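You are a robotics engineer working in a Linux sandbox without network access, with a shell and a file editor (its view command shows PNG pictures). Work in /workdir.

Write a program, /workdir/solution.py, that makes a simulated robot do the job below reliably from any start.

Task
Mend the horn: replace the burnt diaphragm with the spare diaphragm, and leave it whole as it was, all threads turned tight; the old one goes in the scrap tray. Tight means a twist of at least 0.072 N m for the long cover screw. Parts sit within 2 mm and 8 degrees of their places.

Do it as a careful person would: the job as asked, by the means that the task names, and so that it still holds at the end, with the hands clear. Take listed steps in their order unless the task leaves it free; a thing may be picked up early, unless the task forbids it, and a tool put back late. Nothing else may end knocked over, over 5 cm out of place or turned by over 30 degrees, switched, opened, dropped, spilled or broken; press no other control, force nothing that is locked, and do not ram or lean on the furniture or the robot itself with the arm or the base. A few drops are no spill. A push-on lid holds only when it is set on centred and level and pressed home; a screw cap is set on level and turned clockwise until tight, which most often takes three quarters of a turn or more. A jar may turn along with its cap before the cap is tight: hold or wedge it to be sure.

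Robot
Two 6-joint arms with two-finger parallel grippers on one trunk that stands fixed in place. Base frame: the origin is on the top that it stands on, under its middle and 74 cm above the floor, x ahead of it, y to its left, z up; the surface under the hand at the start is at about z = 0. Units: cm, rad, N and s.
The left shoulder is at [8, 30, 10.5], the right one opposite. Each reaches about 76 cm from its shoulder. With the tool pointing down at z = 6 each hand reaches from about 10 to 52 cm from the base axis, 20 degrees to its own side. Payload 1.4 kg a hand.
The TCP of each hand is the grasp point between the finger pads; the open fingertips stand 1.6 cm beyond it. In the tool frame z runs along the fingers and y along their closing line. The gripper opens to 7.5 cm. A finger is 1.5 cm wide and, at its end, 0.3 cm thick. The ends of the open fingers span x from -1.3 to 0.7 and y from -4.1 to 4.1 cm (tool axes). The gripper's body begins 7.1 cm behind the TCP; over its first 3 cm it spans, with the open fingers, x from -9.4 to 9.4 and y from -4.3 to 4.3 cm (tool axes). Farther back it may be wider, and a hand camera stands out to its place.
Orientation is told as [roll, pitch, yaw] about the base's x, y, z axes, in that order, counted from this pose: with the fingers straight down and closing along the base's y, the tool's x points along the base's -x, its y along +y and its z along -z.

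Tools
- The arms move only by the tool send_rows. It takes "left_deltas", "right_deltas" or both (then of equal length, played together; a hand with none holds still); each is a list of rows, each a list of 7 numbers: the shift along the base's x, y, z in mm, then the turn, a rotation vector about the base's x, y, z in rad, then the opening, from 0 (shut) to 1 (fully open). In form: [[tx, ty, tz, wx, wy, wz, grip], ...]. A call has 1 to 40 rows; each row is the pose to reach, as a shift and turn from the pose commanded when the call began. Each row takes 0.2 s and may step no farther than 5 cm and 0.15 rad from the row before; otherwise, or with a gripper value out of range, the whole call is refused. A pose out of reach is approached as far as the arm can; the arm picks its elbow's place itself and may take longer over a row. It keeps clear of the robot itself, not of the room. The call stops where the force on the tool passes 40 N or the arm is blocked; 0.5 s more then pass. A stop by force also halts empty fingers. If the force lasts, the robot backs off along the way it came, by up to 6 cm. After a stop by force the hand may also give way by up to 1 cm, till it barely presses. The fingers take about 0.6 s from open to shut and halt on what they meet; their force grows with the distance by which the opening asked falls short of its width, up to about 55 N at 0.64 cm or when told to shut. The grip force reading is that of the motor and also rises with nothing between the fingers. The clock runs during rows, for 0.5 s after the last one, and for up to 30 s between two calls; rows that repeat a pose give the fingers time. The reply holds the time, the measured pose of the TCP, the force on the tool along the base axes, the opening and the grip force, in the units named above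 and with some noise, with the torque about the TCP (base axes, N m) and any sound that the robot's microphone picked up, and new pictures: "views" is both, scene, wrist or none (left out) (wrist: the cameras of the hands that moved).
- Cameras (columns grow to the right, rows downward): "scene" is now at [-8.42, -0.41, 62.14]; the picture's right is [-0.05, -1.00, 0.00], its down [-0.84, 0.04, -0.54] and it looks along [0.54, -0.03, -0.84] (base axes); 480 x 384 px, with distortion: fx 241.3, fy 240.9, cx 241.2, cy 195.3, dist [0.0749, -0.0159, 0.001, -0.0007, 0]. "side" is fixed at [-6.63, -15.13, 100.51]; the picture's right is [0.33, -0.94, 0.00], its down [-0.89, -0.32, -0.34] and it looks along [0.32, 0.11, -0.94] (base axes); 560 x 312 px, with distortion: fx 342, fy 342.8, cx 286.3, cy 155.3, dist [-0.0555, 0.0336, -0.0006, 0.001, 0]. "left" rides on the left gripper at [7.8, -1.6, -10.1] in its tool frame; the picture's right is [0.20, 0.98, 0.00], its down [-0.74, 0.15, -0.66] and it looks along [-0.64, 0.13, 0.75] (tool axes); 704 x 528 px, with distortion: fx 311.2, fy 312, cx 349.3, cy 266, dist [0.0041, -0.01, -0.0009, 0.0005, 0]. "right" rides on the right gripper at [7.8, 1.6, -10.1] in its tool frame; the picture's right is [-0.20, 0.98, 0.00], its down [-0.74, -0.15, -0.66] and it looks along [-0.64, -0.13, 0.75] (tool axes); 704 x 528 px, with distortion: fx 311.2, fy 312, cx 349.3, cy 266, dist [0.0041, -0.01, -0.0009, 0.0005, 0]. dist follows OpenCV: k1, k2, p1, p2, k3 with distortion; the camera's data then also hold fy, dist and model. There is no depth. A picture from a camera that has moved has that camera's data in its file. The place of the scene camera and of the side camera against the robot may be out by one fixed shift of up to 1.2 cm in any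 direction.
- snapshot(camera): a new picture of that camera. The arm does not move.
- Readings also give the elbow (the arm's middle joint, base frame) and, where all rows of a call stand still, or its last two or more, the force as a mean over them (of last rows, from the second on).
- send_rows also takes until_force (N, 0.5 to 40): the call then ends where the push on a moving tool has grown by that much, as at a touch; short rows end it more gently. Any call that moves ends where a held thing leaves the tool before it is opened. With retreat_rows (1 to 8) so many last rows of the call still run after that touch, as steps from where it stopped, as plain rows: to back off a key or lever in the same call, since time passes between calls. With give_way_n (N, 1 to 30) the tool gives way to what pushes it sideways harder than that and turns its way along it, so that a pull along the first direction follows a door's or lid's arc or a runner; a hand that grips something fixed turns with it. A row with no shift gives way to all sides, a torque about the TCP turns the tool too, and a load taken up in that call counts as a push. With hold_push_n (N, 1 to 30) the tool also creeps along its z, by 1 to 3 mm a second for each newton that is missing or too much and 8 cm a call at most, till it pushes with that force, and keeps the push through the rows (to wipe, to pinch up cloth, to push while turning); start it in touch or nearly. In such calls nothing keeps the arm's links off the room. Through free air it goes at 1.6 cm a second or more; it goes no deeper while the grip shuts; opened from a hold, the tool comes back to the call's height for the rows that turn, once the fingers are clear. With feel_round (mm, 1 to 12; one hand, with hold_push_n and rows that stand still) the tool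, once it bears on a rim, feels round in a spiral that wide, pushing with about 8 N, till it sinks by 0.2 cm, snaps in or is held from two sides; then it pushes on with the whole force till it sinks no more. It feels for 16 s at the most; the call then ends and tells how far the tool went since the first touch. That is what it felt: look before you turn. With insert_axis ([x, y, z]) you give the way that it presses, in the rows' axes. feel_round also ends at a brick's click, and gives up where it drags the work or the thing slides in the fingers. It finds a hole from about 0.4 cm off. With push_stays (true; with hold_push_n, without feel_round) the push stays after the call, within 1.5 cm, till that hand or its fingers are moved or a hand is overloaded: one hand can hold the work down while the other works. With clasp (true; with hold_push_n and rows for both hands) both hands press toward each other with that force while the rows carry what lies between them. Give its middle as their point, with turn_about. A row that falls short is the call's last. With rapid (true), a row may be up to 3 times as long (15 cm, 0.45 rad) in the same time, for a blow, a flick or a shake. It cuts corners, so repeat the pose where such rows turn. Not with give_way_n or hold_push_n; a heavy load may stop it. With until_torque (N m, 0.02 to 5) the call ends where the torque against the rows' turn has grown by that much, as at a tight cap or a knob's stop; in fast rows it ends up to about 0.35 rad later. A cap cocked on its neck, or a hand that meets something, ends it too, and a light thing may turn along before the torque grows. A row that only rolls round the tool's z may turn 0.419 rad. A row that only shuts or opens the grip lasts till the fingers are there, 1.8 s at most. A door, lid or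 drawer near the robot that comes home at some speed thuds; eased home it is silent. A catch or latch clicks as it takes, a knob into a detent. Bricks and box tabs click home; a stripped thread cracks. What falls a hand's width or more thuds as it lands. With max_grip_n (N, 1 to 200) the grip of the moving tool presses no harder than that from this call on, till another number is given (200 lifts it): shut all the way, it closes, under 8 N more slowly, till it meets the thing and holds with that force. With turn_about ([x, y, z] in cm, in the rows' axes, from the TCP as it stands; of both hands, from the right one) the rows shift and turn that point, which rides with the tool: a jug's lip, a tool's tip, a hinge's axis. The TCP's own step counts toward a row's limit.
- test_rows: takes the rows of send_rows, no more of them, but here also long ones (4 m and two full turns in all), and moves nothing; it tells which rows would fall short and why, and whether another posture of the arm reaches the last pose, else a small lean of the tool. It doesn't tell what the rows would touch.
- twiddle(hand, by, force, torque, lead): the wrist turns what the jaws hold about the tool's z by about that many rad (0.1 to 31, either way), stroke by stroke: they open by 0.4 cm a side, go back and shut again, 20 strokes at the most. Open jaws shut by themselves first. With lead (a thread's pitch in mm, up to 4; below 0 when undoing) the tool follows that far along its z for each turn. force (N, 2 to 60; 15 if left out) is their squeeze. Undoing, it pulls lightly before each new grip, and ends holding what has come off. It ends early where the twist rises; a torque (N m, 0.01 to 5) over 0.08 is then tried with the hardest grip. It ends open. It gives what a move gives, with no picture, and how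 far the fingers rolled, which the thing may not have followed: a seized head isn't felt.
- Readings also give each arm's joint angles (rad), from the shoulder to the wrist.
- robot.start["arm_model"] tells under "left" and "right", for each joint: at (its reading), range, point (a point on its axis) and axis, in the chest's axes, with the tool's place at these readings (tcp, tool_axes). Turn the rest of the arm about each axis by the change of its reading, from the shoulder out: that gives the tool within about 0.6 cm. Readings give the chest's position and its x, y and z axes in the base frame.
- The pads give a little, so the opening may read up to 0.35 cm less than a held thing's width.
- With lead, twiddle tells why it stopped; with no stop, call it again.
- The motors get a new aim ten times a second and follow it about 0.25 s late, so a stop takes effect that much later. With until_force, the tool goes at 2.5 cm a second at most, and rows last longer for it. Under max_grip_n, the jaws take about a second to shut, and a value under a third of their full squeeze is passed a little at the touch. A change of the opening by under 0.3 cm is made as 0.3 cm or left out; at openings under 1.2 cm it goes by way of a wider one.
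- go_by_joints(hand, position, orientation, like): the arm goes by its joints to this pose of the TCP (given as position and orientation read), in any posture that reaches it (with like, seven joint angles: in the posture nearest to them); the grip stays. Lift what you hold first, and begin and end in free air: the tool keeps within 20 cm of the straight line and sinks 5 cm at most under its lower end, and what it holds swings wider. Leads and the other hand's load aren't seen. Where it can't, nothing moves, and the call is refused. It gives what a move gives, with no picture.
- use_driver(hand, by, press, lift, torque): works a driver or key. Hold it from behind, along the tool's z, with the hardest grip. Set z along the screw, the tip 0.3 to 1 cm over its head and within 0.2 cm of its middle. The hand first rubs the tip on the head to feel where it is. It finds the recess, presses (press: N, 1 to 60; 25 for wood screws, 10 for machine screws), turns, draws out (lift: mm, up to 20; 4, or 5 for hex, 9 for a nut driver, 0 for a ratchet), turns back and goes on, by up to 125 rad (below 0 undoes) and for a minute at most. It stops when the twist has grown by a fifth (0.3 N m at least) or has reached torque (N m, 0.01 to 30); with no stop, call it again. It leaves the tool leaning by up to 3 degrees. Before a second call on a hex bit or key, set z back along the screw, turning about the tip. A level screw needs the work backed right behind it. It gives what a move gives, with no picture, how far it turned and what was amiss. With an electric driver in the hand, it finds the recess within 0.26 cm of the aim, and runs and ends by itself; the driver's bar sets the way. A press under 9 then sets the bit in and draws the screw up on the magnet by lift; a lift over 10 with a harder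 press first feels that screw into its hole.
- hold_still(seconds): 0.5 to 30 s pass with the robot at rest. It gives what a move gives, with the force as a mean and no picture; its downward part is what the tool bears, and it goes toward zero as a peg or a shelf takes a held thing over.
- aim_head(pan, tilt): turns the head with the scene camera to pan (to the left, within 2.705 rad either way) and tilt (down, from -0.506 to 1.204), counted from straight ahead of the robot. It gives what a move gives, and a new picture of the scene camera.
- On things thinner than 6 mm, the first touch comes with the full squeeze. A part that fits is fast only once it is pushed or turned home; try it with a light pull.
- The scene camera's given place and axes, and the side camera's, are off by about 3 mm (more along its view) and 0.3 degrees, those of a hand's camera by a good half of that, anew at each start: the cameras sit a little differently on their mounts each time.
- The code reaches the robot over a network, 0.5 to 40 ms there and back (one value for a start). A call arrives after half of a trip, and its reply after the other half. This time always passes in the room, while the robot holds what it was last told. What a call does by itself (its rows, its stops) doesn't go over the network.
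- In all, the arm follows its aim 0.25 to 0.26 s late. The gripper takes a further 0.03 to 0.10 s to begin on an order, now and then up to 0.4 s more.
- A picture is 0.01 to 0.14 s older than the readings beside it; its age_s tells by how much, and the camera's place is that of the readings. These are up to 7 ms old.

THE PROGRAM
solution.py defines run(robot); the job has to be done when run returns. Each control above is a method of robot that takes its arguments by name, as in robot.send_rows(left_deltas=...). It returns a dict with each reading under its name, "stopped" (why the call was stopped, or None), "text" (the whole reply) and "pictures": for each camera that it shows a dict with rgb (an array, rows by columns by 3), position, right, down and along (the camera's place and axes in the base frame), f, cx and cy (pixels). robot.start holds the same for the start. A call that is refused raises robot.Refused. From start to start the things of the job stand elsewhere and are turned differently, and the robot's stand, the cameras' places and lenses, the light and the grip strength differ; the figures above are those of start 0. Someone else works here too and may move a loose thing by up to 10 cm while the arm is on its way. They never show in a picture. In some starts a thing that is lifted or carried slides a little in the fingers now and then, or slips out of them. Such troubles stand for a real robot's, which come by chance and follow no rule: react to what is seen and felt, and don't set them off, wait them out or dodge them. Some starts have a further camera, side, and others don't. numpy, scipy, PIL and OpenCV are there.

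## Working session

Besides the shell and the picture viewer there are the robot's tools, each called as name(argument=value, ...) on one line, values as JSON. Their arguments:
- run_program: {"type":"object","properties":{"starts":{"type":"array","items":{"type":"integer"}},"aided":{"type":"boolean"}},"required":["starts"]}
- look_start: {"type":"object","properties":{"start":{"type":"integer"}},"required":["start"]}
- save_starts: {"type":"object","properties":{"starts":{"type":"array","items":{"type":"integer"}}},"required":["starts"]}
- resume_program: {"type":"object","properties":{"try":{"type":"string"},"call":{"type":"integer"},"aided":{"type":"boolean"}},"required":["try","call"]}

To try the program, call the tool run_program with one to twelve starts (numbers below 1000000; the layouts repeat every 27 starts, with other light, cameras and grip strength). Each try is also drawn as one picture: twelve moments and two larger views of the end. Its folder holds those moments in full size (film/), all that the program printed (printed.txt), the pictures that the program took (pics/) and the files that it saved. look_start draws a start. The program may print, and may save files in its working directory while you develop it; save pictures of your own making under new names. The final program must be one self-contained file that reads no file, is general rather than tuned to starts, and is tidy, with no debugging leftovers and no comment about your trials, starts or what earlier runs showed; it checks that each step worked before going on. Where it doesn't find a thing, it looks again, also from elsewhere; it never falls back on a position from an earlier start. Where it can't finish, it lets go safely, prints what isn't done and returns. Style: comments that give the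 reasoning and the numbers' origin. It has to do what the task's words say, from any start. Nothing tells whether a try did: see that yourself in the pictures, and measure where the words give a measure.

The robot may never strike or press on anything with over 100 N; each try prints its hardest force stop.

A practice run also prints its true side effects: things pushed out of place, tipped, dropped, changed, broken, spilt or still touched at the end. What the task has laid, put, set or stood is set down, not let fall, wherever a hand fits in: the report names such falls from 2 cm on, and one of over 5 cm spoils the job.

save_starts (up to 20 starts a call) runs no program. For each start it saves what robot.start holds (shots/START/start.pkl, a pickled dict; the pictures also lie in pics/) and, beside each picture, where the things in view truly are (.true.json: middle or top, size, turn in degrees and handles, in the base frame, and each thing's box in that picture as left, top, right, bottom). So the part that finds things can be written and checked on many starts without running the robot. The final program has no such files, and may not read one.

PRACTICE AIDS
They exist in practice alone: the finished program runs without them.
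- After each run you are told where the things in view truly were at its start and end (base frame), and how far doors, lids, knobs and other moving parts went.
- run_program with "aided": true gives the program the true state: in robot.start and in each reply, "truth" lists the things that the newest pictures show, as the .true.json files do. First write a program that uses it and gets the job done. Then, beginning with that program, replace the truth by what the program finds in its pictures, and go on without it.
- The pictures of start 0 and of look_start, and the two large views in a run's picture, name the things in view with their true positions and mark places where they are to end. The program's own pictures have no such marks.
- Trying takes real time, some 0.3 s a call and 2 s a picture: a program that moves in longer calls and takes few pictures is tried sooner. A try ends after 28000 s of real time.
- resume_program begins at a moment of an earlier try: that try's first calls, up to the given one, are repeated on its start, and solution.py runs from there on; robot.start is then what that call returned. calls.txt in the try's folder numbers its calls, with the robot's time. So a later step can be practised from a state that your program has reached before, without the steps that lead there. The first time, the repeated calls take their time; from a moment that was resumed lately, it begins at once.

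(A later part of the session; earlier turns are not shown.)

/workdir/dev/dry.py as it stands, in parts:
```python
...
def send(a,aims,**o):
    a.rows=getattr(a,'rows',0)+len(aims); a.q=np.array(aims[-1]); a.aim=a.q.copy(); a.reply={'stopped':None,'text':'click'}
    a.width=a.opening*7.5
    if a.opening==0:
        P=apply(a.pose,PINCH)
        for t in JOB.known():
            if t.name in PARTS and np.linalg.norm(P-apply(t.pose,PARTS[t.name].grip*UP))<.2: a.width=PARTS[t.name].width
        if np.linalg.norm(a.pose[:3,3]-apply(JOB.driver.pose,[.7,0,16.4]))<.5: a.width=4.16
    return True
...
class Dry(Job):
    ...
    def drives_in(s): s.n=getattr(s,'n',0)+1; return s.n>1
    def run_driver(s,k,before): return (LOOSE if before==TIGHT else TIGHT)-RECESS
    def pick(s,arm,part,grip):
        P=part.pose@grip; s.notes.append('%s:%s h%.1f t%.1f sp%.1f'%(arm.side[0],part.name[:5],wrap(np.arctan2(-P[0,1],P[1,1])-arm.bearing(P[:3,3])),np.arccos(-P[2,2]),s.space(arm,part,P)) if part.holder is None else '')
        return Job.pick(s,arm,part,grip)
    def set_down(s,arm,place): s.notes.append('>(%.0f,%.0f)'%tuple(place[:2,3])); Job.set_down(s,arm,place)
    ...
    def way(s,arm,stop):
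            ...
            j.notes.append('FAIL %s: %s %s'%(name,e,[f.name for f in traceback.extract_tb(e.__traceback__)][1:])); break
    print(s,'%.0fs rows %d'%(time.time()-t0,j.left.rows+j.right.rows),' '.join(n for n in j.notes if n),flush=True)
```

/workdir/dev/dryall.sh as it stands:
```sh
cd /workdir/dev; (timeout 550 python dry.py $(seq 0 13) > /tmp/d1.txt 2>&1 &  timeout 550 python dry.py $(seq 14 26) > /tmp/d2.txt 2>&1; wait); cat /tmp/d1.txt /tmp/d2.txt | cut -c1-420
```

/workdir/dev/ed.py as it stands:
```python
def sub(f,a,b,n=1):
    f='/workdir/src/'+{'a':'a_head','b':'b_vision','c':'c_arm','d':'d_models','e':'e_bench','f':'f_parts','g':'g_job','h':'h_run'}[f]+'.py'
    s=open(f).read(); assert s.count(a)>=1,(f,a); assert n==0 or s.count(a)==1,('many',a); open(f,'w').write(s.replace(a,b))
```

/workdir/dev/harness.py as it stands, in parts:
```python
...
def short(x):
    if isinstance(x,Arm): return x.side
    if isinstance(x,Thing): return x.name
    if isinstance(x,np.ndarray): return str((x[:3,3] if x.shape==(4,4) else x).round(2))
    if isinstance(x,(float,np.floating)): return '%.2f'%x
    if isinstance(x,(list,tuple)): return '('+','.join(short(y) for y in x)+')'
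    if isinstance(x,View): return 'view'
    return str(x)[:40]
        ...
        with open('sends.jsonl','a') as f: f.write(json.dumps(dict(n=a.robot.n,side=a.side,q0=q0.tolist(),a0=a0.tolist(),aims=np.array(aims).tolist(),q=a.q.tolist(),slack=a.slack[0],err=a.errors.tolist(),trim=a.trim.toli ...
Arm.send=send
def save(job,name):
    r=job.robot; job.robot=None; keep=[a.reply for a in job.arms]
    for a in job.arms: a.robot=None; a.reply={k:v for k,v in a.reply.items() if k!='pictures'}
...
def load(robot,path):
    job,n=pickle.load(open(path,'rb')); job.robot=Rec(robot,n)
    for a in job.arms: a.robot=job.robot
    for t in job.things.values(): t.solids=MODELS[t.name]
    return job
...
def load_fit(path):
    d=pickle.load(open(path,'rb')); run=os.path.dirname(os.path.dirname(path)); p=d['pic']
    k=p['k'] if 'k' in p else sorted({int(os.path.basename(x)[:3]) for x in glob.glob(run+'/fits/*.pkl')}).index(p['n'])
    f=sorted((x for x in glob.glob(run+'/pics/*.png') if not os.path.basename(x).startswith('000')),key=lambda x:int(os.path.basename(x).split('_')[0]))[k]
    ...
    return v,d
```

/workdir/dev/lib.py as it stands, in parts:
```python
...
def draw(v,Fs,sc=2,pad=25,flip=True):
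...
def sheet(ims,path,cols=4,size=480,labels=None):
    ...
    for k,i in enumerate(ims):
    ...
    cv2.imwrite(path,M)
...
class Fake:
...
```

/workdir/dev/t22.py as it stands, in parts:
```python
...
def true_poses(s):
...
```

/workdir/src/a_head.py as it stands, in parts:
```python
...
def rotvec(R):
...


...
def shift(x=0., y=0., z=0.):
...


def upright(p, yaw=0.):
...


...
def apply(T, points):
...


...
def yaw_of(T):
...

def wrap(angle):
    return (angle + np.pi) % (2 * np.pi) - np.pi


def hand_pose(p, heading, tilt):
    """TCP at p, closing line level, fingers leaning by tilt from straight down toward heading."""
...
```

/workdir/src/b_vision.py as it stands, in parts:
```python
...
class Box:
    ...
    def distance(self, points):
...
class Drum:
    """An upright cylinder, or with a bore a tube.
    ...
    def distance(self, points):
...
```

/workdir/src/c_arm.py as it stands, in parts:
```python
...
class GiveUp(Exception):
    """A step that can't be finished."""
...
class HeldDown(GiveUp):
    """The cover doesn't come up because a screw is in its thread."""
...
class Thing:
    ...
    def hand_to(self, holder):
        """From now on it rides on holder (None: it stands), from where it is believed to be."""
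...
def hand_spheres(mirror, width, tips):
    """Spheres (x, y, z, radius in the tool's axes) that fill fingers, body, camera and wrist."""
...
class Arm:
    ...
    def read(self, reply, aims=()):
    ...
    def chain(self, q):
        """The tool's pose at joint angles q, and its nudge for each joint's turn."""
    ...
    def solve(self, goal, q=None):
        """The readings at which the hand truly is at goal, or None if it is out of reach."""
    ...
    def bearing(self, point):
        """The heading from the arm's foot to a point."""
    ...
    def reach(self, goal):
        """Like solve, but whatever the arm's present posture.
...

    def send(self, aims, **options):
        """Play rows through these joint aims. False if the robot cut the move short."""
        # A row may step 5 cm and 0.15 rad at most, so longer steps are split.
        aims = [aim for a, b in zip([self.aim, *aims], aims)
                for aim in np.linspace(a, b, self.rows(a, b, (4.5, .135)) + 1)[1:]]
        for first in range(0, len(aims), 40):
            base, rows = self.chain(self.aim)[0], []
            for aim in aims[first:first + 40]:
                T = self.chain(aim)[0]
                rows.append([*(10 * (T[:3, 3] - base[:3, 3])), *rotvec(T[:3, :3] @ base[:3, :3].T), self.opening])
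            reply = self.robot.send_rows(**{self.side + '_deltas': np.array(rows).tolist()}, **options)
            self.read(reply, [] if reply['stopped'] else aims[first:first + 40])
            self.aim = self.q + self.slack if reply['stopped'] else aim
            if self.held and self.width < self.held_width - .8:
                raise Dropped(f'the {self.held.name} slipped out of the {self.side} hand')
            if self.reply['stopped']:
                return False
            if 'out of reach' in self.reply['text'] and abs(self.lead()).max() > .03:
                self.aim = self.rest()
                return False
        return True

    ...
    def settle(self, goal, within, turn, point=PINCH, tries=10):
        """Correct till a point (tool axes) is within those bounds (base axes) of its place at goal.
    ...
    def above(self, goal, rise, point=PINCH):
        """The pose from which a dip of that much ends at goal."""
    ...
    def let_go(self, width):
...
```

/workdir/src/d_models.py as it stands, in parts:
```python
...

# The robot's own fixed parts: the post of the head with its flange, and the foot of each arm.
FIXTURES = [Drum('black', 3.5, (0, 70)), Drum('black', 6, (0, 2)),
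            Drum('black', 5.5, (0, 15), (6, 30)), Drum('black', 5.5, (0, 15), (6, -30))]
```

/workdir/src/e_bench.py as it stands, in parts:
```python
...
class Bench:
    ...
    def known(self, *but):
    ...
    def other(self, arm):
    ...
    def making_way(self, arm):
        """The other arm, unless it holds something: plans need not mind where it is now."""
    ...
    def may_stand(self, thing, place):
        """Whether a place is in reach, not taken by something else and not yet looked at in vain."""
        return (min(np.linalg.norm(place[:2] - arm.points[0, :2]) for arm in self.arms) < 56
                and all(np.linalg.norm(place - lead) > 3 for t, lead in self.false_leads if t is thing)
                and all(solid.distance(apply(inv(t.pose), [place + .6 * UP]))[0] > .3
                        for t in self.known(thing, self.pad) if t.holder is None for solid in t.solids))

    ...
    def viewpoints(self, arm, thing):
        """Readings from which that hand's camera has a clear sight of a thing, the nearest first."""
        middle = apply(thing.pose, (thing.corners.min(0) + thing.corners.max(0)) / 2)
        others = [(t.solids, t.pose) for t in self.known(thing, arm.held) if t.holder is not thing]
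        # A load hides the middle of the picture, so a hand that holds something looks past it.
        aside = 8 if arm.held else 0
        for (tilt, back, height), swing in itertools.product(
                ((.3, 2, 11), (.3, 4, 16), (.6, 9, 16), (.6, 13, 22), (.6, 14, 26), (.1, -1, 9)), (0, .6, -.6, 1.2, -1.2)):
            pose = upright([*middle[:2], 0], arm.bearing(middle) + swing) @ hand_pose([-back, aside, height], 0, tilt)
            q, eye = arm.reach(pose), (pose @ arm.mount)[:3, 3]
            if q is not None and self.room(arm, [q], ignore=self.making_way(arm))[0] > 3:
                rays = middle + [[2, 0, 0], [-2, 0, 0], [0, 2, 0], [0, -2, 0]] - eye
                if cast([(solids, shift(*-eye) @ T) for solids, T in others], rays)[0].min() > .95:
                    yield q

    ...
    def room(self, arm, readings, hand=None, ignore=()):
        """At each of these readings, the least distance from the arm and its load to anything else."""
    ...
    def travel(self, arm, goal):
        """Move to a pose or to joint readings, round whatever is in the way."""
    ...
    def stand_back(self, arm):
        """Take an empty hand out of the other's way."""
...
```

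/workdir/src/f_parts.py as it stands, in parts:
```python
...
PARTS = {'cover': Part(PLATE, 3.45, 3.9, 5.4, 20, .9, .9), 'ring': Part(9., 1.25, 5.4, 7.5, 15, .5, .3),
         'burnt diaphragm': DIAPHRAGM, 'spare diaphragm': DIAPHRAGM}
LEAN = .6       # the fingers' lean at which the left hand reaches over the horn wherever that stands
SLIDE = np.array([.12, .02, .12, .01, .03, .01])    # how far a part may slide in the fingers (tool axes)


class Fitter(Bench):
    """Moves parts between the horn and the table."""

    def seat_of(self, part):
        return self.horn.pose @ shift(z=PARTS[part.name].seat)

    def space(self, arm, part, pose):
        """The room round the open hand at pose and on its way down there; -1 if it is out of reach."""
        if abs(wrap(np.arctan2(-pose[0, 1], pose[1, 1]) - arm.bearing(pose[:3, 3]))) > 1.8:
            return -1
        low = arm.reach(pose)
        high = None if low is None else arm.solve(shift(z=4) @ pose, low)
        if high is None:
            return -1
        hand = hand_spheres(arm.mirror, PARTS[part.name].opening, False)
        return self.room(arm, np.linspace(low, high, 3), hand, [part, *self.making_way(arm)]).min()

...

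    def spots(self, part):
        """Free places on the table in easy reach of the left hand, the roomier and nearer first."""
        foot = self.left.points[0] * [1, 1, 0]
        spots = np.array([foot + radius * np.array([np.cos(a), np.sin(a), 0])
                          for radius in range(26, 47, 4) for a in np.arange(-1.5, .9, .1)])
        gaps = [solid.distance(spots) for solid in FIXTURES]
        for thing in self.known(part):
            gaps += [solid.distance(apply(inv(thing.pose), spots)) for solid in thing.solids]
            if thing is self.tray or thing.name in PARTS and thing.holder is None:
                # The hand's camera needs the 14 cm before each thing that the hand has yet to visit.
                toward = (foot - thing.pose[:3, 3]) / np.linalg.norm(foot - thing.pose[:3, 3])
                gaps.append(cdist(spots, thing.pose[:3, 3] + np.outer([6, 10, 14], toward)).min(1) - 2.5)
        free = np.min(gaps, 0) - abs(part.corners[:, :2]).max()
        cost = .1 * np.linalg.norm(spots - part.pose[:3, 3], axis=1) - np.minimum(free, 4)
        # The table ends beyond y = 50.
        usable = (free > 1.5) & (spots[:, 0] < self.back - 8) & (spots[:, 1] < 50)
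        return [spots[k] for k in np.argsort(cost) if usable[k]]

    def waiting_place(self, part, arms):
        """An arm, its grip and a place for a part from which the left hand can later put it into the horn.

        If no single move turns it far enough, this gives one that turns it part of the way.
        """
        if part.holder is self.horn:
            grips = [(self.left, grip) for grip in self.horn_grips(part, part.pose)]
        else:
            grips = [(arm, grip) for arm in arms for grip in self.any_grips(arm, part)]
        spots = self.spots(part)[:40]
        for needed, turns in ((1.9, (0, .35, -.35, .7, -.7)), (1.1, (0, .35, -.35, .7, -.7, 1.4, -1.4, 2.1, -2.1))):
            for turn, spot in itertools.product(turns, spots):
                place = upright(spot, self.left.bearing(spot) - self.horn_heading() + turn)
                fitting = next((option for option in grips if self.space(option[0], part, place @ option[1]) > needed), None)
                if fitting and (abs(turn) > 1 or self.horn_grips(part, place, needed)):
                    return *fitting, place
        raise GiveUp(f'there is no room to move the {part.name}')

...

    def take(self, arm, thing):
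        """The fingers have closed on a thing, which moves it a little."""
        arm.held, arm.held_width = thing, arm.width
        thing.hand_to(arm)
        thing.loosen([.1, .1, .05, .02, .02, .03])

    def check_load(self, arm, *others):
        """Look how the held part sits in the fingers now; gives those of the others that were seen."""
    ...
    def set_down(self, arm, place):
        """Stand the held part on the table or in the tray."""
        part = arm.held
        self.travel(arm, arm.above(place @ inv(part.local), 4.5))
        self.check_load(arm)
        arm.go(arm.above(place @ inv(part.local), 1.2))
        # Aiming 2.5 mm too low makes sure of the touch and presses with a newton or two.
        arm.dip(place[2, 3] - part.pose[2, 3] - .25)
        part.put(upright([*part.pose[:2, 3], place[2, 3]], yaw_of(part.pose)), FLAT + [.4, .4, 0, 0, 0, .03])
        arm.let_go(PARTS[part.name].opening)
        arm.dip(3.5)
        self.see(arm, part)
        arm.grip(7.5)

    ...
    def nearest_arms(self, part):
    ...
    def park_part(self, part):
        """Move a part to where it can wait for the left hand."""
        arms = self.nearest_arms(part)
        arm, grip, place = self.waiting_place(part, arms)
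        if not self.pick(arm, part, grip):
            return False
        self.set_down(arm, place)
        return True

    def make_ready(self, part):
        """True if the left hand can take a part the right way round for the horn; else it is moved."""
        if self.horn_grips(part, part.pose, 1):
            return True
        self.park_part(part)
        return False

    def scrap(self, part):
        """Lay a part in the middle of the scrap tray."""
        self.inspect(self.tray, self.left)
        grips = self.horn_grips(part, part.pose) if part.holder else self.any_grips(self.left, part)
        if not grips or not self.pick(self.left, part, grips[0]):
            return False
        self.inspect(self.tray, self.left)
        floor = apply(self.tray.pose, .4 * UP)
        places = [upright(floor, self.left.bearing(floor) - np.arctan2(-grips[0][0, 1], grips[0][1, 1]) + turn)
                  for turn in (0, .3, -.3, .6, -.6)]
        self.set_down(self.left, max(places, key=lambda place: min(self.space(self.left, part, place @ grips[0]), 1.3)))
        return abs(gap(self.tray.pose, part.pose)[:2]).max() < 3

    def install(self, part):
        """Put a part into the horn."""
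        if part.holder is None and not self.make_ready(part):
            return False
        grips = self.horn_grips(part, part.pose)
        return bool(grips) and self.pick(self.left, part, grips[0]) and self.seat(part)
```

resume_program(try="032_start4", call=15)

```text
start 4: the program ran to its end; ended at 77 s after 126 calls; force stops 0; side effects: none; picture: runs/036_start4/film.png
truly, at the start (base frame, cm): spare diaphragm middle [14.6, -21.0, 0.8], turned 101.0 degrees; blue driver cover middle [28.2, -15.0, 9.8], turned -90.0 degrees; long cover screw middle [31.9, -15.0, 9.0], turned -90.0 degrees; scrap top [28.8, 13.0, 0.4], turned -90.0 degrees; leaflet middle [51.2, -16.9, 13.3], turned -97.0 degrees; speaker horn middle [27.8, -15.0, 4.2], turned -90.0 degrees; scrap tray middle [28.8, 13.0, 1.5], turned -90.0 degrees; cross screwdriver middle [42.1, -45.2, 10.1], turned -4.0 degrees; electric cross screwdriver middle [33.9, -44.6, 15.9], turned -4.0 degrees; tool block middle [38.0, -44.9, 3.5], turned -4.0 degrees; pink packing pad middle [18.3, -33.0, 0.4], turned -90.0 degrees; spirit bottle middle [13.3, -43.0, 4.1], turned -91.0 degrees; screw block middle [16.8, 1.0, 1.3], turned -90.0 degrees
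truly, at the end (base frame, cm): spare diaphragm middle [14.6, -21.0, 0.8], turned 101.0 degrees; blue driver cover middle [28.2, -15.0, 9.8], turned -90.0 degrees; long cover screw middle [31.9, -15.0, 9.0], turned -90.0 degrees; long cover screw middle [25.8, -11.4, 9.0], turned -90.0 degrees; long cover screw middle [25.8, -18.6, 9.0], turned -90.0 degrees; scrap top [28.8, 13.0, 0.4], turned -90.0 degrees; speaker horn middle [27.8, -15.0, 4.2], turned -90.0 degrees; pink packing pad middle [18.3, -33.0, 0.4], turned -90.0 degrees; screw block middle [16.8, 1.0, 1.3], turned -90.0 degrees; spirit bottle middle [13.3, -43.0, 4.1], turned -91.0 degrees; electric cross screwdriver middle [33.9, -44.6, 15.9], turned -4.0 degrees; way bar (green end pushed in: it drives in; red: o middle [33.9, -44.1, 10.8], slid to -0.5 (shut -0.5, open 0.5); leaflet middle [51.2, -16.9, 13.3], turned -97.0 degrees; tool block middle [38.0, -44.9, 3.5], turned -4.0 degrees; cross screwdriver middle [42.1, -45.2, 10.1], turned -4.0 degrees; scrap tray middle [28.8, 13.0, 1.5], turned -90.0 degrees
truly, parts that move: way bar (green end pushed in: it drives in; red: o slides from -5 (shut) to 5 (open) mm: -5 at the start, -5 to -5 on the way, -5 at the end
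[1.1, -0.2, 2.6] calls 1
right       -0.45    -0.30    -0.15     0.00     0.15     0.30     0.45     0.60     0.75     0.90
-2.09 49        x        -        -        -        -        -        -        -        -        -
-1.92 59        x        x        -        -        -        -        -        -        -        -
-1.75 69        x        x        -        -        -        -        -        -        -        -
-1.57 79        x        x        x        -        -        -        -        -        -        -
-1.40 89        x        x        x        x        -        -        -        -        -        -
-1.22 81        x        x        x        x        x        -        -        -        -        -
-1.05 71  4.5/0.7  4.5/0.8  4.0/0.8  3.5/0.7  3.0/0.7  2.0/0.7        -        -        -        -
-0.87 61   ok/1.5   ok/1.3  2.5/1.2  3.0/1.2  2.5/1.2  2.0/1.2  1.5/1.2        -        -        -
-0.70 51   ok/1.5   ok/2.0   ok/1.6  2.5/1.3  3.0/1.2  3.0/1.2  2.0/1.2        -        -        -
-0.52 41   ok/0.9   ok/0.9   ok/1.1  2.0/1.5  3.5/1.2  4.0/1.0  4.5/0.9  4.5/0.9        -        -
-0.35 31        x        x        x   ok/0.7  3.0/1.5  4.5/0.9  5.0/0.5  5.0/0.3  5.0/0.2        -
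 0.70 29        x        x        x        x        x        x        x        x        x        -
 0.87 39        x        x        x        x        x        x        x        x        -        -
 1.05 49        x        x        x        x        x        x        x        x        x        x
 1.22 59        x        x        x        x        x        x        x        x        x        x
 1.40 69   ok/1.1        x        x        x        x        x        x        x        x        x
 1.57 79   ok/1.3   ok/0.0        x        x        x        x        x        x        x        x
 1.75 89  0.0/1.4  0.0/0.5  0.5/0.0        x  0.5/0.2  4.0/0.6  5.0/0.4        x        x        -
 1.92 81  1.0/1.5  1.0/1.2  1.0/1.1  0.5/1.3  3.0/1.6  4.5/0.9  5.0/0.5  5.0/0.2        x        -
 2.09 71  2.5/1.5  2.0/1.9  2.0/2.2  1.5/1.8  3.5/1.3  4.5/0.9  5.0/0.8  5.0/0.7        -        -
 2.27 61  3.5/1.5  3.0/2.0  2.5/1.7  2.0/1.4  3.0/1.2  3.5/1.2  3.0/1.2        -        -        -
 2.44 51  3.5/1.5  3.0/1.4  2.5/1.3  2.0/1.2  2.0/1.2  2.0/1.2  1.5/1.2        -        -        -
 2.62 41  3.5/0.9  3.0/0.9  3.5/0.9  3.0/0.9  2.5/0.9  2.0/0.9        -        -        -        -
 2.79 31  5.0/0.2  5.0/0.2  5.0/0.2  5.0/0.2  4.5/0.2        -        -        -        -        -
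```

```bash
cd /workdir; head -30 runs/036_start4/printed.txt | cut -c1-150
```

```text
= left.grip(6.40) None at [ 15.91 -15.94  14.91] w 6.39 F [0.6, -1.2, 1.0] calls 1
left       -0.45    -0.30    -0.15     0.00     0.15     0.30     0.45     0.60     0.75     0.90
-2.44 29        -        -        -        -        -        x        x        x        x        x
-2.27 39        -        -        -        -        -  0.0/0.7        x        x        x        x
-2.09 49        -        -        -        -        -  0.0/0.4   ok/2.0   ok/1.9   ok/1.1        x
-1.92 59        -        -        -        -        -  2.0/0.0  0.0/1.5   ok/2.4   ok/1.3        x
-1.75 69        -        -        -        -        -        x  0.5/0.9   ok/2.3   ok/1.1        x
-1.57 79        -        -        -        -        -        x  1.0/0.4   ok/1.7   ok/1.5        x
-1.40 89        -        -        -        -        -        x  1.5/0.2  0.0/1.2   ok/1.5        x
-1.22 81        -        -        -        -        -  2.5/0.0  1.5/0.4  1.0/1.0  1.0/1.4        x
-1.05 71        -        -        -        -        -  1.0/0.7  1.5/0.7  2.0/1.0  2.0/0.5        x
-0.87 61        -        -        -        -        -  1.0/1.2  1.5/1.2  2.0/0.4        x        x
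-0.70 51        -        -        -        -        -  0.5/1.2  5.0/1.0  2.0/0.1        x        x
-0.52 41        -        -        -        -        -   ok/1.0  0.5/0.8        x        x        x
-0.35 31        -        -        -        -        -  5.0/0.9  5.0/0.5        x        x        x
 0.70 29        x        x        x        -        -        -        -        -        -        -
 2.79 31        x        x        x        -        -        -        -        -        -        -
= right.grip(6.40) None at [ 17.92 -19.86  16.64] w 6.39 F [1.1, -0.2, 2.6] calls 1
right       -0.45    -0.30    -0.15     0.00     0.15     0.30     0.45     0.60     0.75     0.90
-2.09 49        x        -        -        -        -        -        -        -        -        -
-1.92 59        x        x        -        -        -        -        -        -        -        -
-1.75 69        x        x        -        -        -        -        -        -        -        -
-1.57 79        x        x        x        -        -        -        -        -        -        -
-1.40 89        x        x        x        x        -        -        -        -        -        -
-1.22 81        x        x        x        x        x        -        -        -        -        -
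-1.05 71  4.5/0.7  4.5/0.8  4.0/0.8  3.5/0.7  3.0/0.7  2.0/0.7        -        -        -        -
-0.87 61   ok/1.5   ok/1.3  2.5/1.2  3.0/1.2  2.5/1.2  2.0/1.2  1.5/1.2        -        -        -
-0.70 51   ok/1.5   ok/2.0   ok/1.6  2.5/1.3  3.0/1.2  3.0/1.2  2.0/1.2        -        -        -
-0.52 41   ok/0.9   ok/0.9   ok/1.1  2.0/1.5  3.5/1.2  4.0/1.0  4.5/0.9  4.5/0.9        -        -
-0.35 31        x        x        x   ok/0.7  3.0/1.5  4.5/0.9  5.0/0.5  5.0/0.3  5.0/0.2        -
```

```bash
cd /workdir/dev; cat sh.py; ls ../runs/032_start4/fits | head -20; ls ../runs/032_start4/pics | head -30; python - <<'E'
from harness import *
ims=[]
for n in ('017','041','044','050'):
    v,d=load_fit(f'/workdir/runs/032_start4/fits/{n}_spare.pkl'); ims.append(draw(v,[],sc=1))
sheet(ims,'/workdir/v/a.png',cols=2,size=704)
E
```

```text
from lib import *
# usage: sh.py run pattern... : sheet of fit overlays
run=glob.glob('/workdir/runs/%s*'%sys.argv[1])[0]; fs=[f for p in sys.argv[2:] for f in sorted(glob.glob(f'{run}/fits/{p}*.jpg'))]
c=min(len(fs),4 if len(fs)>6 else 3)
sheet([cv2.imread(f) for f in fs],'/workdir/v/a.png',c,1600//max(c,2),[os.path.basename(f) for f in fs])
012_horn.jpg
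012_horn.pkl
015_horn.jpg
015_horn.pkl
017_spare.jpg
017_spare.pkl
020_spare.jpg
020_spare.pkl
022_spare.jpg
022_spare.pkl
024_spare.jpg
024_spare.pkl
041_spare.jpg
041_spare.pkl
044_spare.jpg
044_spare.pkl
050_spare.jpg
050_spare.pkl
053_spare.jpg
053_spare.pkl
000_left.json
000_left.png
000_right.json
000_right.png
000_scene.json
000_scene.png
000_side.json
000_side.png
012_scene.json
012_scene.png
016_left.json
016_left.png
020_right.json
020_right.png
023_right.json
023_right.png
027_right.json
027_right.png
029_right.json
029_right.png
032_right.json
032_right.png
053_right.json
053_right.png
057_left.json
057_left.png
062_scene.json
062_scene.png
066_right.json
066_right.png
```

View /workdir/v/a.png

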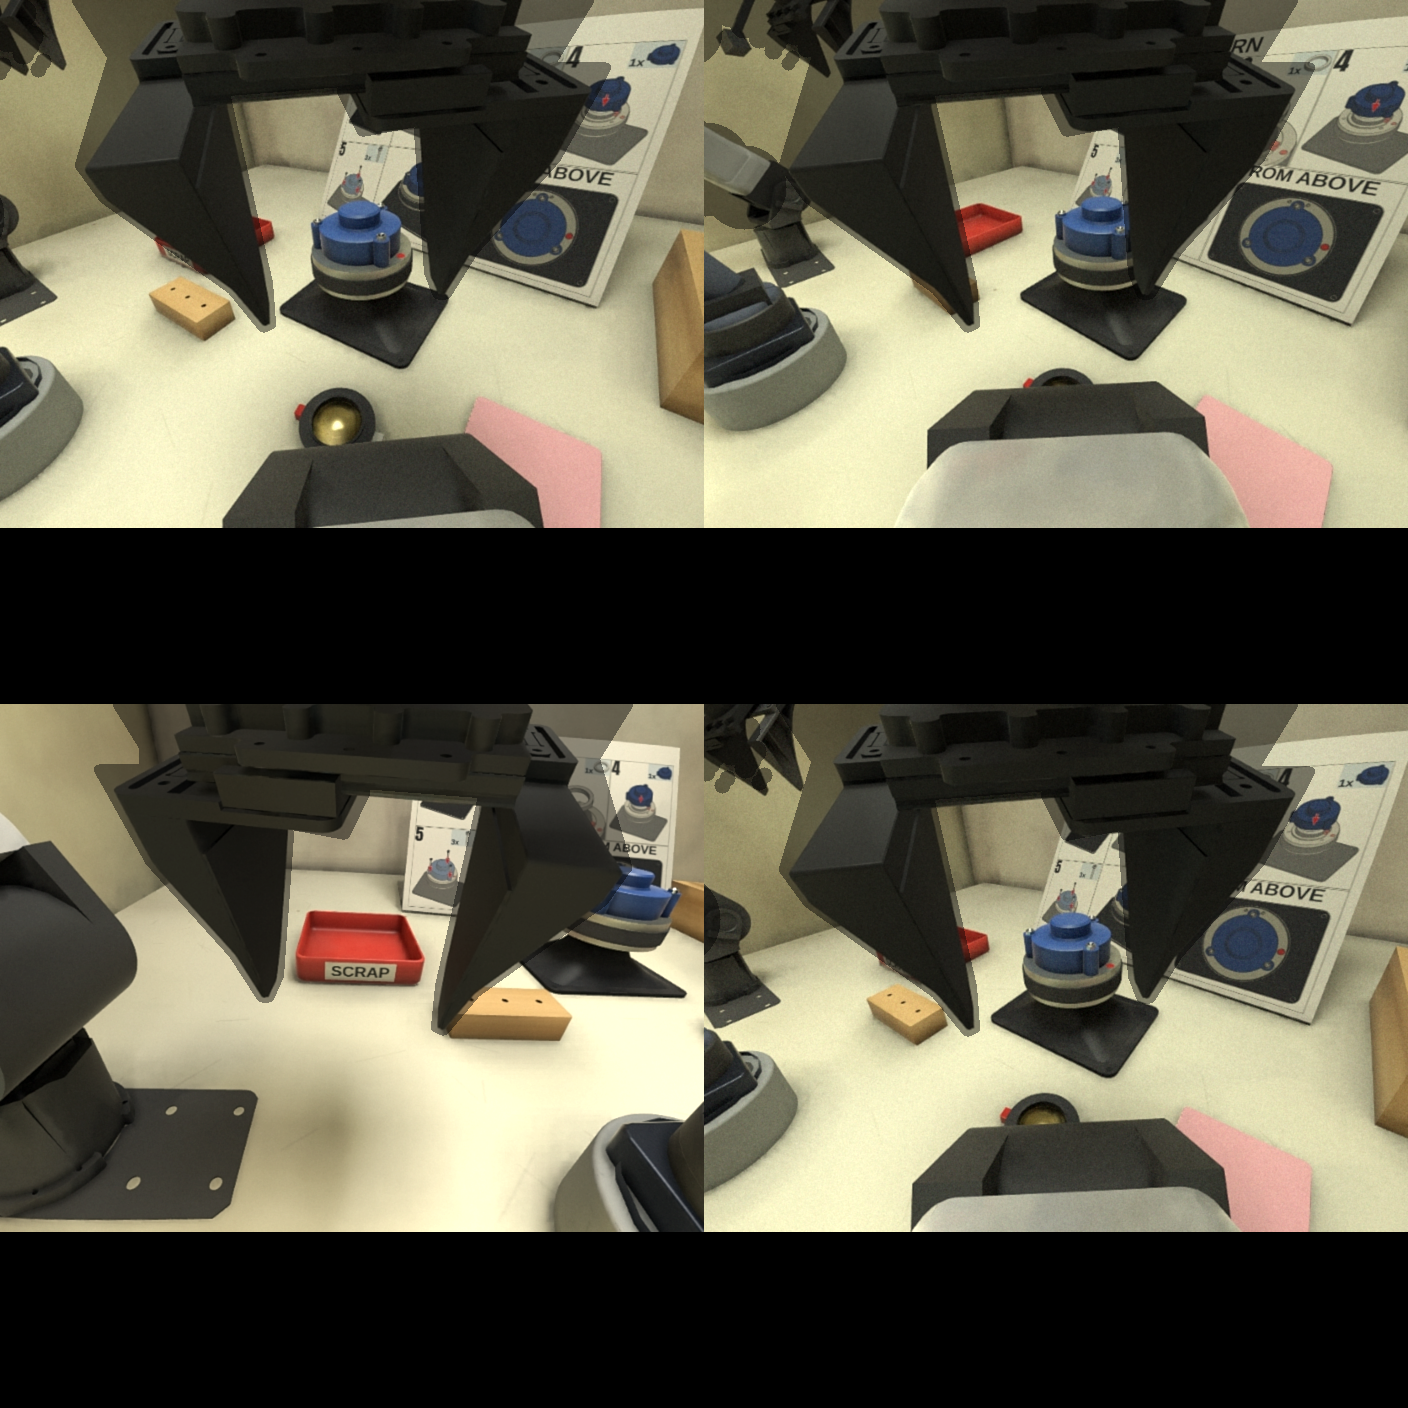

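```bash
cd /workdir/dev; cp -r ../src /workdir/src_bak1; python - <<'E'
from ed import sub
sub('a','''def wrap(angle):''','''def heading_of(hand):
    return np.arctan2(-hand[0, 1], hand[1, 1])


def wrap(angle):''')
sub('d','''# The robot's own fixed parts: the post of the head with its flange, and the foot of each arm.
FIXTURES = [Drum('black', 3.5, (0, 70)), Drum('black', 6, (0, 2)),
            Drum('black', 5.5, (0, 15), (6, 30)), Drum('black', 5.5, (0, 15), (6, -30))]
''','''# The robot's own fixed parts: the post of the head with its flange, and the foot of each arm with
# the space over its mounting plate that the robot keeps the hands out of (mapped with test_rows).
FIXTURES = [Drum('black', 3.5, (0, 70)), Drum('black', 6, (0, 2)),
            *[Drum('black', 5.5, (0, 15), (6, y)) for y in (30, -30)],
            *[Box('black', (1, 9.8), (y - 9.9, y + 9.9), (0, 5)) for y in (30, -30)]]
''')
sub('c','''        for first in range(0, len(aims), 40):
            base, rows = self.chain(self.aim)[0], []
            for aim in aims[first:first + 40]:
                T = self.chain(aim)[0]
                rows.append([*(10 * (T[:3, 3] - base[:3, 3])), *rotvec(T[:3, :3] @ base[:3, :3].T), self.opening])
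            reply = self.robot.send_rows(**{self.side + '_deltas': np.array(rows).tolist()}, **options)
            self.read(reply, [] if reply['stopped'] else aims[first:first + 40])
            self.aim = self.q + self.slack if reply['stopped'] else aim
''','''        for first in range(0, len(aims), 40):
            some = aims[first:first + 40]
            reply = self.robot.send_rows(**self.deltas(some), **options)
            self.read(reply, [] if reply['stopped'] else some)
            self.aim = self.q + self.slack if reply['stopped'] else some[-1]
''')
sub('c','''    def send(self, aims, **options):''','''    def deltas(self, aims):
        """Joint aims as the robot's rows."""
        base = self.chain(self.aim)[0]
        rows = [[*10 * (T[:3, 3] - base[:3, 3]), *rotvec(T[:3, :3] @ base[:3, :3].T), self.opening]
                for T, _ in map(self.chain, aims)]
        return {self.side + '_deltas': np.array(rows).tolist()}

    def permits(self, goal):
        """Whether the robot's guard against meeting itself lets the hand come down to goal."""
        aims = [self.reach(shift(z=rise) @ goal) for rise in (4, 0)]
        return all(aim is not None for aim in aims) and 'short' not in self.robot.test_rows(**self.deltas(aims))['text']

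    def send(self, aims, **options):''')
sub('e','''                and all(np.linalg.norm(place - lead) > 3''','''                and all(solid.distance(place[None])[0] > 1 for solid in FIXTURES)
                and all(np.linalg.norm(place - lead) > 3''')
sub('e','''        others = [(t.solids, t.pose) for t in self.known(thing, arm.held) if t.holder is not thing]
''','''        others = [(t.solids, t.pose) for t in self.known(thing, arm.held) if t.holder is not thing]
        others.append(([Drum('black', 8, (0, 17), arm.points[0, :2])], np.eye(4)))     # the arm's own shoulder
''')
s=open('/workdir/src/f_parts.py').read()
a=s.index('    def space('); b=s.index('    def spots(')
s=s[:a]+'''    def cramped(self, place):
        """Whether a place is so near an arm's foot that the robot's guard may refuse a grip there."""
        return min(np.linalg.norm(place[:2, 3] - arm.points[0, :2]) for arm in self.arms) < 21

    def opening(self, part, place):
        return PARTS[part.name].width + 1 if self.cramped(place) else PARTS[part.name].opening

    def space(self, part, grip, place):
        """The room round the open hand at a part in that place, and on its way down; -1 if it is out of reach."""
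        arm, pose = grip.arm, place @ grip.pose
        if abs(wrap(heading_of(pose) - arm.bearing(pose[:3, 3]))) > 1.8:
            return -1
        low = arm.reach(pose)
        high = None if low is None else arm.solve(shift(z=4) @ pose, low)
        if high is None:
            return -1
        hand = hand_spheres(arm.mirror, self.opening(part, place), False)
        return self.room(arm, np.linspace(low, high, 3), hand, [part, *self.making_way(arm)]).min()

    def grips(self, part, options, place, needed=.7):
        """The grips (arm, heading, tilt) of options for which there is room with the part in that place.

        The roomiest come first, but those like one that has failed come last.
        """
        def failures(grip):
            return sum(arm is grip.arm and np.linalg.norm(gap(place @ grip.pose, pose) * np.repeat([1, 10], 3)) < 3
                       for arm, pose in self.failed)

        grips = [Grip(arm, hand_pose(PARTS[part.name].grip * UP, heading, tilt) @ shift(*-PINCH))
                 for arm, heading, tilt in options]
        rated = [(min(self.space(part, grip, place), 2), grip) for grip in grips]
        return [grip for space, grip in sorted(rated, key=lambda pair: 5 * failures(pair[1]) - pair[0]) if space > needed]

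    def permitted(self, part, grips):
        """Those of the grips that the robot's guard allows where the part lies."""
        if not self.cramped(part.pose):
            return grips
        for arm in self.arms:
            self.stand_back(arm)
            if not arm.held:
                arm.grip(self.opening(part, part.pose))
        return [grip for grip in grips if grip.arm.permits(part.pose @ grip.pose)]

    def horn_heading(self):
        """The left hand's heading at the horn: straight from its arm, but well off the diaphragm's tabs."""
        return np.clip(self.left.bearing(self.horn.pose[:3, 3]) - yaw_of(self.horn.pose), -1.3, -.9)

    def horn_grips(self, part, place, needed=.7):
        """The left hand's grips on a part in that place that also serve at the horn."""
        options = [(self.left, self.horn_heading() + swing, LEAN) for swing in (0, -.1, .1, -.2, .2)]
        return [grip for grip in self.grips(part, options, place, needed)
                if self.left.reach(shift(z=4) @ self.seat_of(part) @ grip.pose) is not None]

    def any_grips(self, part, arms):
        """The grips by which a part can be lifted from where it lies."""
        if part.holder is self.horn:
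            return self.horn_grips(part, part.pose)
        # Closing within 40 degrees of the line of a diaphragm's tabs would meet the tabs.
        headings = [a for a in np.radians(range(0, 360, 15)) if part not in self.diaphragms or abs(np.sin(a)) > .64]
        options = []
        for arm, tilt in itertools.product(arms, (.3, .1, LEAN, -.2, .75)):
            ahead = arm.bearing(part.pose[:3, 3]) - yaw_of(part.pose)
            options += [(arm, heading, tilt) for heading in sorted(headings, key=lambda a: abs(wrap(a - ahead)))]
        return self.permitted(part, self.grips(part, options, part.pose))

'''+s[b:]
open('/workdir/src/f_parts.py','w').write(s)
sub('f','''class Fitter(Bench):
    """Moves parts between the horn and the table."""
''','''# A way to hold a part: the arm, and the pose of its hand in the part's axes.
Grip = collections.namedtuple('Grip', 'arm pose')


class Fitter(Bench):
    """Moves parts between the horn and the table."""

    def __init__(self, robot):
        super().__init__(robot)
        self.failed = []    # (arm, pose of its hand) of each grip that went wrong
''')
sub('f',"# how far a part may slide in the fingers (tool axes)\n\n\n#","# how far a part may slide in the fingers (tool axes)\n\n#")
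s=open('/workdir/src/f_parts.py').read()
a=s.index('    def waiting_place('); b=s.index('    def take(')
s=s[:a]+'''    def waiting_place(self, part, grips):
        """One of the grips, and a place for a part from which the left hand can later put it into the horn.

        If no single move turns it far enough, this gives one that turns it part of the way.
        """
        spots = self.spots(part)[:40]
        for needed, turns in ((1.9, (0, .35, -.35, .7, -.7)), (1.1, (0, .35, -.35, .7, -.7, 1.4, -1.4, 2.1, -2.1))):
            for turn, spot in itertools.product(turns, spots):
                place = upright(spot, self.left.bearing(spot) - self.horn_heading() + turn)
                if abs(turn) > 1 or self.horn_grips(part, place, needed):
                    for grip in grips:
                        if self.space(part, grip, place) > needed:
                            return grip, place
        raise GiveUp(f'there is no room to move the {part.name}')

    def approach(self, part, grip):
        """Bring the open fingers round a part, looking on the way; False if that doesn't come off."""
        arm = grip.arm
        self.stand_back(self.other(arm))
        self.travel(arm, arm.above(part.pose @ grip.pose, 5))
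        arm.grip(self.opening(part, part.pose))
        for rise in (2, 0, None):
            if part not in self.see(arm, *self.sights(part)):
                return False
            if rise is not None:
                arm.go(arm.above(part.pose @ grip.pose, rise), pace=.8)
        arm.settle(part.pose @ grip.pose, (.15, .15, .1), .025)
        return np.linalg.norm(gap(arm.pose, part.pose @ grip.pose)[:3]) < .5

    def sights(self, part):
        return [self.horn, part] if part.holder is self.horn else [part]

    def pick(self, part, grip):
        """Take a part and lift it clear; False if it wasn't where expected or wasn't caught."""
        arm, size, holder, opening = grip.arm, PARTS[part.name], part.holder, self.opening(part, part.pose)
        if self.approach(part, grip):
            arm.grip(0, max_grip_n=size.squeeze)
            if abs(arm.width - size.width) < .35:
                self.take(arm, part)
                arm.forces['weight'] = (part.local[:3, 3], size.weight * UP)
                # A cover whose screws still hold comes up by their 4 mm of play only.
                if part is not self.cover or arm.dip(1.6) < .7:
                    arm.dip(3)
                    self.check_load(arm, *[holder] * bool(holder))
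                    return True
                arm.dip(size.seat - part.pose[2, 3])
                part.hand_to(holder)
                arm.let_go(opening)
                arm.dip(3)
                raise HeldDown('a screw holds the cover down')
            arm.grip(opening)
        self.failed.append((arm, part.pose @ grip.pose))
        arm.dip(3)
        arm.grip(7.5)
        return False

'''+s[b:]
open('/workdir/src/f_parts.py','w').write(s)
sub('f','''        arm.let_go(PARTS[part.name].opening)
        arm.dip(3.5)''','''        arm.let_go(self.opening(part, place))
        arm.dip(3.5)''')
sub('f','''        arms = self.nearest_arms(part)
        arm, grip, place = self.waiting_place(part, arms)
        if not self.pick(arm, part, grip):
            return False
        self.set_down(arm, place)
''','''        grip, place = self.waiting_place(part, self.any_grips(part, self.nearest_arms(part)))
        if not self.pick(part, grip):
            return False
        self.set_down(grip.arm, place)
''')
sub('f','''        if self.horn_grips(part, part.pose, 1):''','''        if not self.cramped(part.pose) and self.horn_grips(part, part.pose, 1):''')
sub('f','''        grips = self.horn_grips(part, part.pose) if part.holder else self.any_grips(self.left, part)
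        if not grips or not self.pick(self.left, part, grips[0]):''','''        grips = self.any_grips(part, [self.left])
        if not grips or not self.pick(part, grips[0]):''')
sub('f','''np.arctan2(-grips[0][0, 1], grips[0][1, 1])''','''heading_of(grips[0].pose)''')
sub('f','''self.space(self.left, part, place @ grips[0])''','''self.space(part, grips[0], place)''')
sub('f','''self.pick(self.left, part, grips[0]) and''','''self.pick(part, grips[0]) and''')
sub('f','''        usable = (free > 1.5) & (spots[:, 0] < self.back - 8) & (spots[:, 1] < 50)
        return [spots[k] for k in np.argsort(cost) if usable[k]]''','''        usable = (free > 1.5) & (spots[:, 0] < self.back - 8) & (spots[:, 1] < 50)
        return [spots[k] for k in np.argsort(cost) if usable[k] and not self.cramped(upright(spots[k]))]''')
s=open('/workdir/dev/dry.py').read()
s=s.replace("a.rows=getattr(a,'rows',0)+len(aims)","a.nrows=getattr(a,'nrows',0)+len(aims)").replace("j.left.rows+j.right.rows","j.left.nrows+j.right.nrows")
s=s.replace("Arm.send=send\n","Arm.send=send\nArm.permits=lambda a,goal: np.linalg.norm(goal[:2,3]-a.points[0,:2])>19\n")
s=s.replace("def run_driver(s,k,before): return (LOOSE if before==TIGHT else TIGHT)-RECESS","def run_driver(s,*a): return True")
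s=s.replace("def pick(s,arm,part,grip):\n        P=part.pose@grip;","def pick(s,part,grip):\n        arm=grip.arm; P=part.pose@grip.pose;").replace("s.space(arm,part,P))","s.space(part,grip,part.pose))").replace("Job.pick(s,arm,part,grip)","Job.pick(s,part,grip)")
open('/workdir/dev/dry.py','w').write(s)
s=open('/workdir/dev/harness.py').read()
s=s.replace("if isinstance(x,(list,tuple)): return","if isinstance(x,Grip): return '%s h%.2f t%.2f'%(x.arm.side,heading_of(x.pose),np.arctan2(x.pose[:2,2]@[np.cos(heading_of(x.pose)),np.sin(heading_of(x.pose))],-x.pose[2,2]))\n    if isinstance(x,list) and len(x)>4: return '[%d]'%len(x)\n    if isinstance(x,(list,tuple)): return")
s=s.replace("    for t in job.things.values(): t.solids","    for k,v in (('failed',[]),):\n        if not hasattr(job,k): setattr(job,k,v)\n    for t in job.things.values(): t.solids")
open('/workdir/dev/harness.py','w').write(s)
E
bash dryall.sh
```

```text
0 4s rows 1671 >(40,33) >(25,-7) >(39,18) l:spare h-1.3 t0.6 sp2.4 l:ring h0.0 t0.6 sp2.1 l:cover h0.0 t0.6 sp4.3
1 4s rows 1809 r:spare h0.2 t0.3 sp2.7 >(18,-2) >(35,39) >(17,-10) >(34,23) l:spare h0.0 t0.6 sp2.4 l:ring h-0.0 t0.6 sp2.1 l:cover h-0.0 t0.6 sp4.3
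2 4s rows 1804 r:spare h-0.6 t0.6 sp2.1 >(23,-13) >(40,33) >(12,-7) >(39,18) l:spare h-0.0 t0.6 sp2.4 l:ring h-0.0 t0.6 sp2.1 l:cover h-0.0 t0.6 sp4.3
3 4s rows 1775 r:spare h-1.0 t0.1 sp1.8 >(17,-10) >(35,-0) >(36,27) >(34,13) l:spare h0.0 t0.6 sp2.4 l:ring h0.0 t0.6 sp2.1 l:cover h0.0 t0.6 sp2.8
4 2s rows 274 [0 views r spare diaphragm] FAIL lay the spare diaphragm ready: there is no room to move the spare diaphragm ['<lambda>', 'persist', 'make_ready', 'park_part', 'waiting_place']
5 4s rows 1778 r:spare h0.1 t0.3 sp2.7 >(23,-13) >(40,33) >(12,-7) >(39,18) l:spare h0.0 t0.6 sp2.4 l:ring h-0.0 t0.6 sp2.1 l:cover h-0.0 t0.6 sp4.3
6 4s rows 1870 l:spare h-1.5 t0.3 sp2.2 >(21,-9) >(40,33) >(12,-7) >(39,18) l:spare h0.0 t0.6 sp2.4 l:ring h-0.0 t0.6 sp2.1 l:cover h-0.0 t0.6 sp4.3
7 3s rows 1698 >(40,33) >(29,42) >(39,18) l:spare h-1.0 t0.6 sp2.2 l:ring h-0.0 t0.6 sp2.1 l:cover h0.0 t0.6 sp4.3
8 4s rows 1982 l:spare h-1.5 t0.3 sp1.3 >(17,-10) >(31,35) >(31,47) >(34,18) l:spare h0.0 t0.6 sp2.4 l:ring h-0.0 t0.6 sp2.1 l:cover h-0.0 t0.6 sp4.3
9 4s rows 1875 r:spare h0.9 t0.6 sp2.0 >(12,-7) [1 views r tool block] >(31,35) >(26,47) >(29,18) l:spare h-0.0 t0.6 sp2.4 l:ring h-0.0 t0.6 sp2.1 l:cover h-0.0 t0.6 sp4.3 [1 views r tool block]
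10 4s rows 1776 r:spare h-1.3 t0.3 sp2.5 >(17,-10) >(35,-0) >(36,27) >(34,13) l:spare h0.0 t0.6 sp2.4 l:ring h0.0 t0.6 sp2.1 l:cover h0.0 t0.6 sp2.8
11 5s rows 1864 r:spare h0.1 t0.3 sp2.7 >(17,2) >(34,49) >(22,10) >(34,33) l:spare h0.0 t0.6 sp2.4 l:ring h-0.2 t0.6 sp2.1 l:cover h-0.0 t0.6 sp3.2
12 6s rows 1882 l:spare h-1.3 t0.1 sp2.8 >(14,1) >(34,49) >(22,10) >(34,33) l:spare h0.0 t0.6 sp2.4 l:ring h-0.2 t0.6 sp2.1 l:cover h-0.0 t0.6 sp3.2
13 5s rows 1755 >(18,7) >(12,-7) >(34,33) l:spare h-0.3 t0.6 sp1.3 l:ring h-0.0 t0.6 sp2.1 l:cover h0.2 t0.6 sp2.3
14 5s rows 1815 r:spare h-0.0 t0.3 sp2.7 >(17,-10) >(35,39) >(21,-0) >(34,23) l:spare h0.0 t0.6 sp2.4 l:ring h-0.0 t0.6 sp2.1 l:cover h-0.0 t0.6 sp4.3
15 8s rows 1858 r:spare h0.5 t0.3 sp2.4 >(18,-2) >(35,39) >(17,-10) >(34,23) l:spare h0.5 t0.6 sp2.4 l:ring h0.0 t0.6 sp2.1 l:cover h0.0 t0.6 sp4.3
16 4s rows 1794 r:spare h-0.6 t0.1 sp2.2 >(23,-13) >(40,33) >(12,-7) >(39,18) l:spare h0.0 t0.6 sp2.4 l:ring h-0.0 t0.6 sp2.1 l:cover h-0.0 t0.6 sp4.3
17 5s rows 1800 r:spare h-0.4 t0.3 sp2.2 >(17,-10) >(35,-0) >(32,27) >(34,13) l:spare h0.0 t0.6 sp2.4 l:ring h-0.0 t0.6 sp2.1 l:cover h-0.0 t0.6 sp2.8
18 4s rows 1964 l:spare h0.1 t0.3 sp2.1 >(15,-3) >(35,39) >(26,47) >(34,23) l:spare h-0.0 t0.6 sp2.4 l:ring h0.0 t0.6 sp2.1 l:cover h0.0 t0.6 sp4.3
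19 4s rows 1925 l:spare h1.4 t0.3 sp2.6 >(17,-10) >(40,33) >(29,42) >(39,18) l:spare h0.0 t0.6 sp2.4 l:ring h0.0 t0.6 sp2.1 l:cover h-0.0 t0.6 sp4.3
20 5s rows 1829 r:spare h0.1 t0.3 sp2.7 >(12,-7) >(30,40) >(30,6) >(29,18) l:spare h-0.0 t0.6 sp2.4 l:ring h-0.6 t0.6 sp1.5 l:cover h0.0 t0.6 sp4.3
21 3s rows 1684 >(40,33) >(29,42) >(39,18) l:spare h-0.5 t0.6 sp2.4 l:ring h0.0 t0.6 sp2.1 l:cover h0.0 t0.6 sp4.3
22 4s rows 1791 r:spare h0.1 t0.3 sp2.6 >(23,-13) >(40,33) >(12,-7) >(39,18) l:spare h0.0 t0.6 sp2.4 l:ring h-0.0 t0.6 sp2.1 l:cover h-0.0 t0.6 sp4.3
23 7s rows 1939 l:spare h1.5 t0.3 sp1.8 >(14,1) >(35,39) >(26,47) >(34,23) l:spare h-0.0 t0.6 sp2.4 l:ring h0.0 t0.6 sp2.1 l:cover h0.0 t0.6 sp4.3
24 4s rows 1859 l:spare h0.4 t0.6 sp2.4 >(17,-10) >(35,-0) >(32,27) >(34,13) l:spare h0.0 t0.6 sp2.4 l:ring h-0.0 t0.6 sp2.1 l:cover h-0.0 t0.6 sp2.8
25 4s rows 1911 l:spare h1.4 t0.3 sp2.7 >(23,-13) >(40,33) >(12,-7) >(39,18) l:spare h0.0 t0.6 sp2.4 l:ring h-0.0 t0.6 sp2.1 l:cover h-0.0 t0.6 sp4.3
26 4s rows 1832 r:spare h-0.3 t0.3 sp2.2 >(17,-10) >(35,39) >(21,-0) >(34,23) l:spare h0.0 t0.6 sp2.4 l:ring h0.0 t0.6 sp2.1 l:cover h0.0 t0.6 sp4.3
```

```bash
cd /workdir/dev; cat > t41.py <<'E'
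from lib import *
from t22 import true_poses
st=pickle.load(open('/workdir/shots/4/start.pkl','rb')); j=Job(Fake(st))
for n,T in true_poses(4).items(): j.things[n].put(T,np.zeros(6))
arm=j.left; hand=hand_spheres(-1,6.4,False)
b=Box('black',(1,10.17),(-41,-19.65),(0,5.43))
for h in np.radians(np.arange(-130,-20,10)):
    row=[]
    for t in (.3,.45,.6,.75):
        P=hand_pose([14.6,-21,1.5],h,t)@shift(*-PINCH); sp=apply(P,hand[:,:3])
        row.append('%5.1f/%4.1f'%((b.distance(sp)-hand[:,3]).min(),j.space(j.spare,Grip(arm,inv(j.spare.pose)@P),j.spare.pose)))
    print('%.2f'%h,*row)
E
python t41.py
```

```text
-2.27  -0.1/-1.0   0.2/-0.0   0.5/-0.3   0.8/-0.8
-2.09  -0.2/ 0.2   0.0/ 0.4   0.2/ 0.6   0.5/ 0.9
-1.92  -0.2/-0.1  -0.0/ 0.4   0.1/ 0.5   0.3/ 0.7
-1.75  -0.2/-0.6  -0.1/ 0.4   0.0/ 0.5   0.2/ 0.6
-1.57  -0.3/-0.8  -0.2/ 0.3  -0.3/ 0.2  -0.2/ 0.4
-1.40  -0.4/-0.6  -0.5/-0.1  -0.6/-0.0  -0.5/-0.1
-1.22  -0.4/-0.0  -0.6/-0.2  -0.7/-0.4  -0.9/-0.5
-1.05  -0.3/ 0.1  -0.5/-0.2  -0.8/-0.4  -1.0/-0.6
-0.87  -0.0/ 0.3  -0.4/-0.0  -0.7/-0.3  -1.0/-0.6
-0.70   0.3/ 0.7  -0.1/ 0.3  -0.5/-0.1  -0.8/-1.3
-0.52   0.8/-1.0   0.3/ 0.7  -0.1/-0.6  -0.5/-1.9
```

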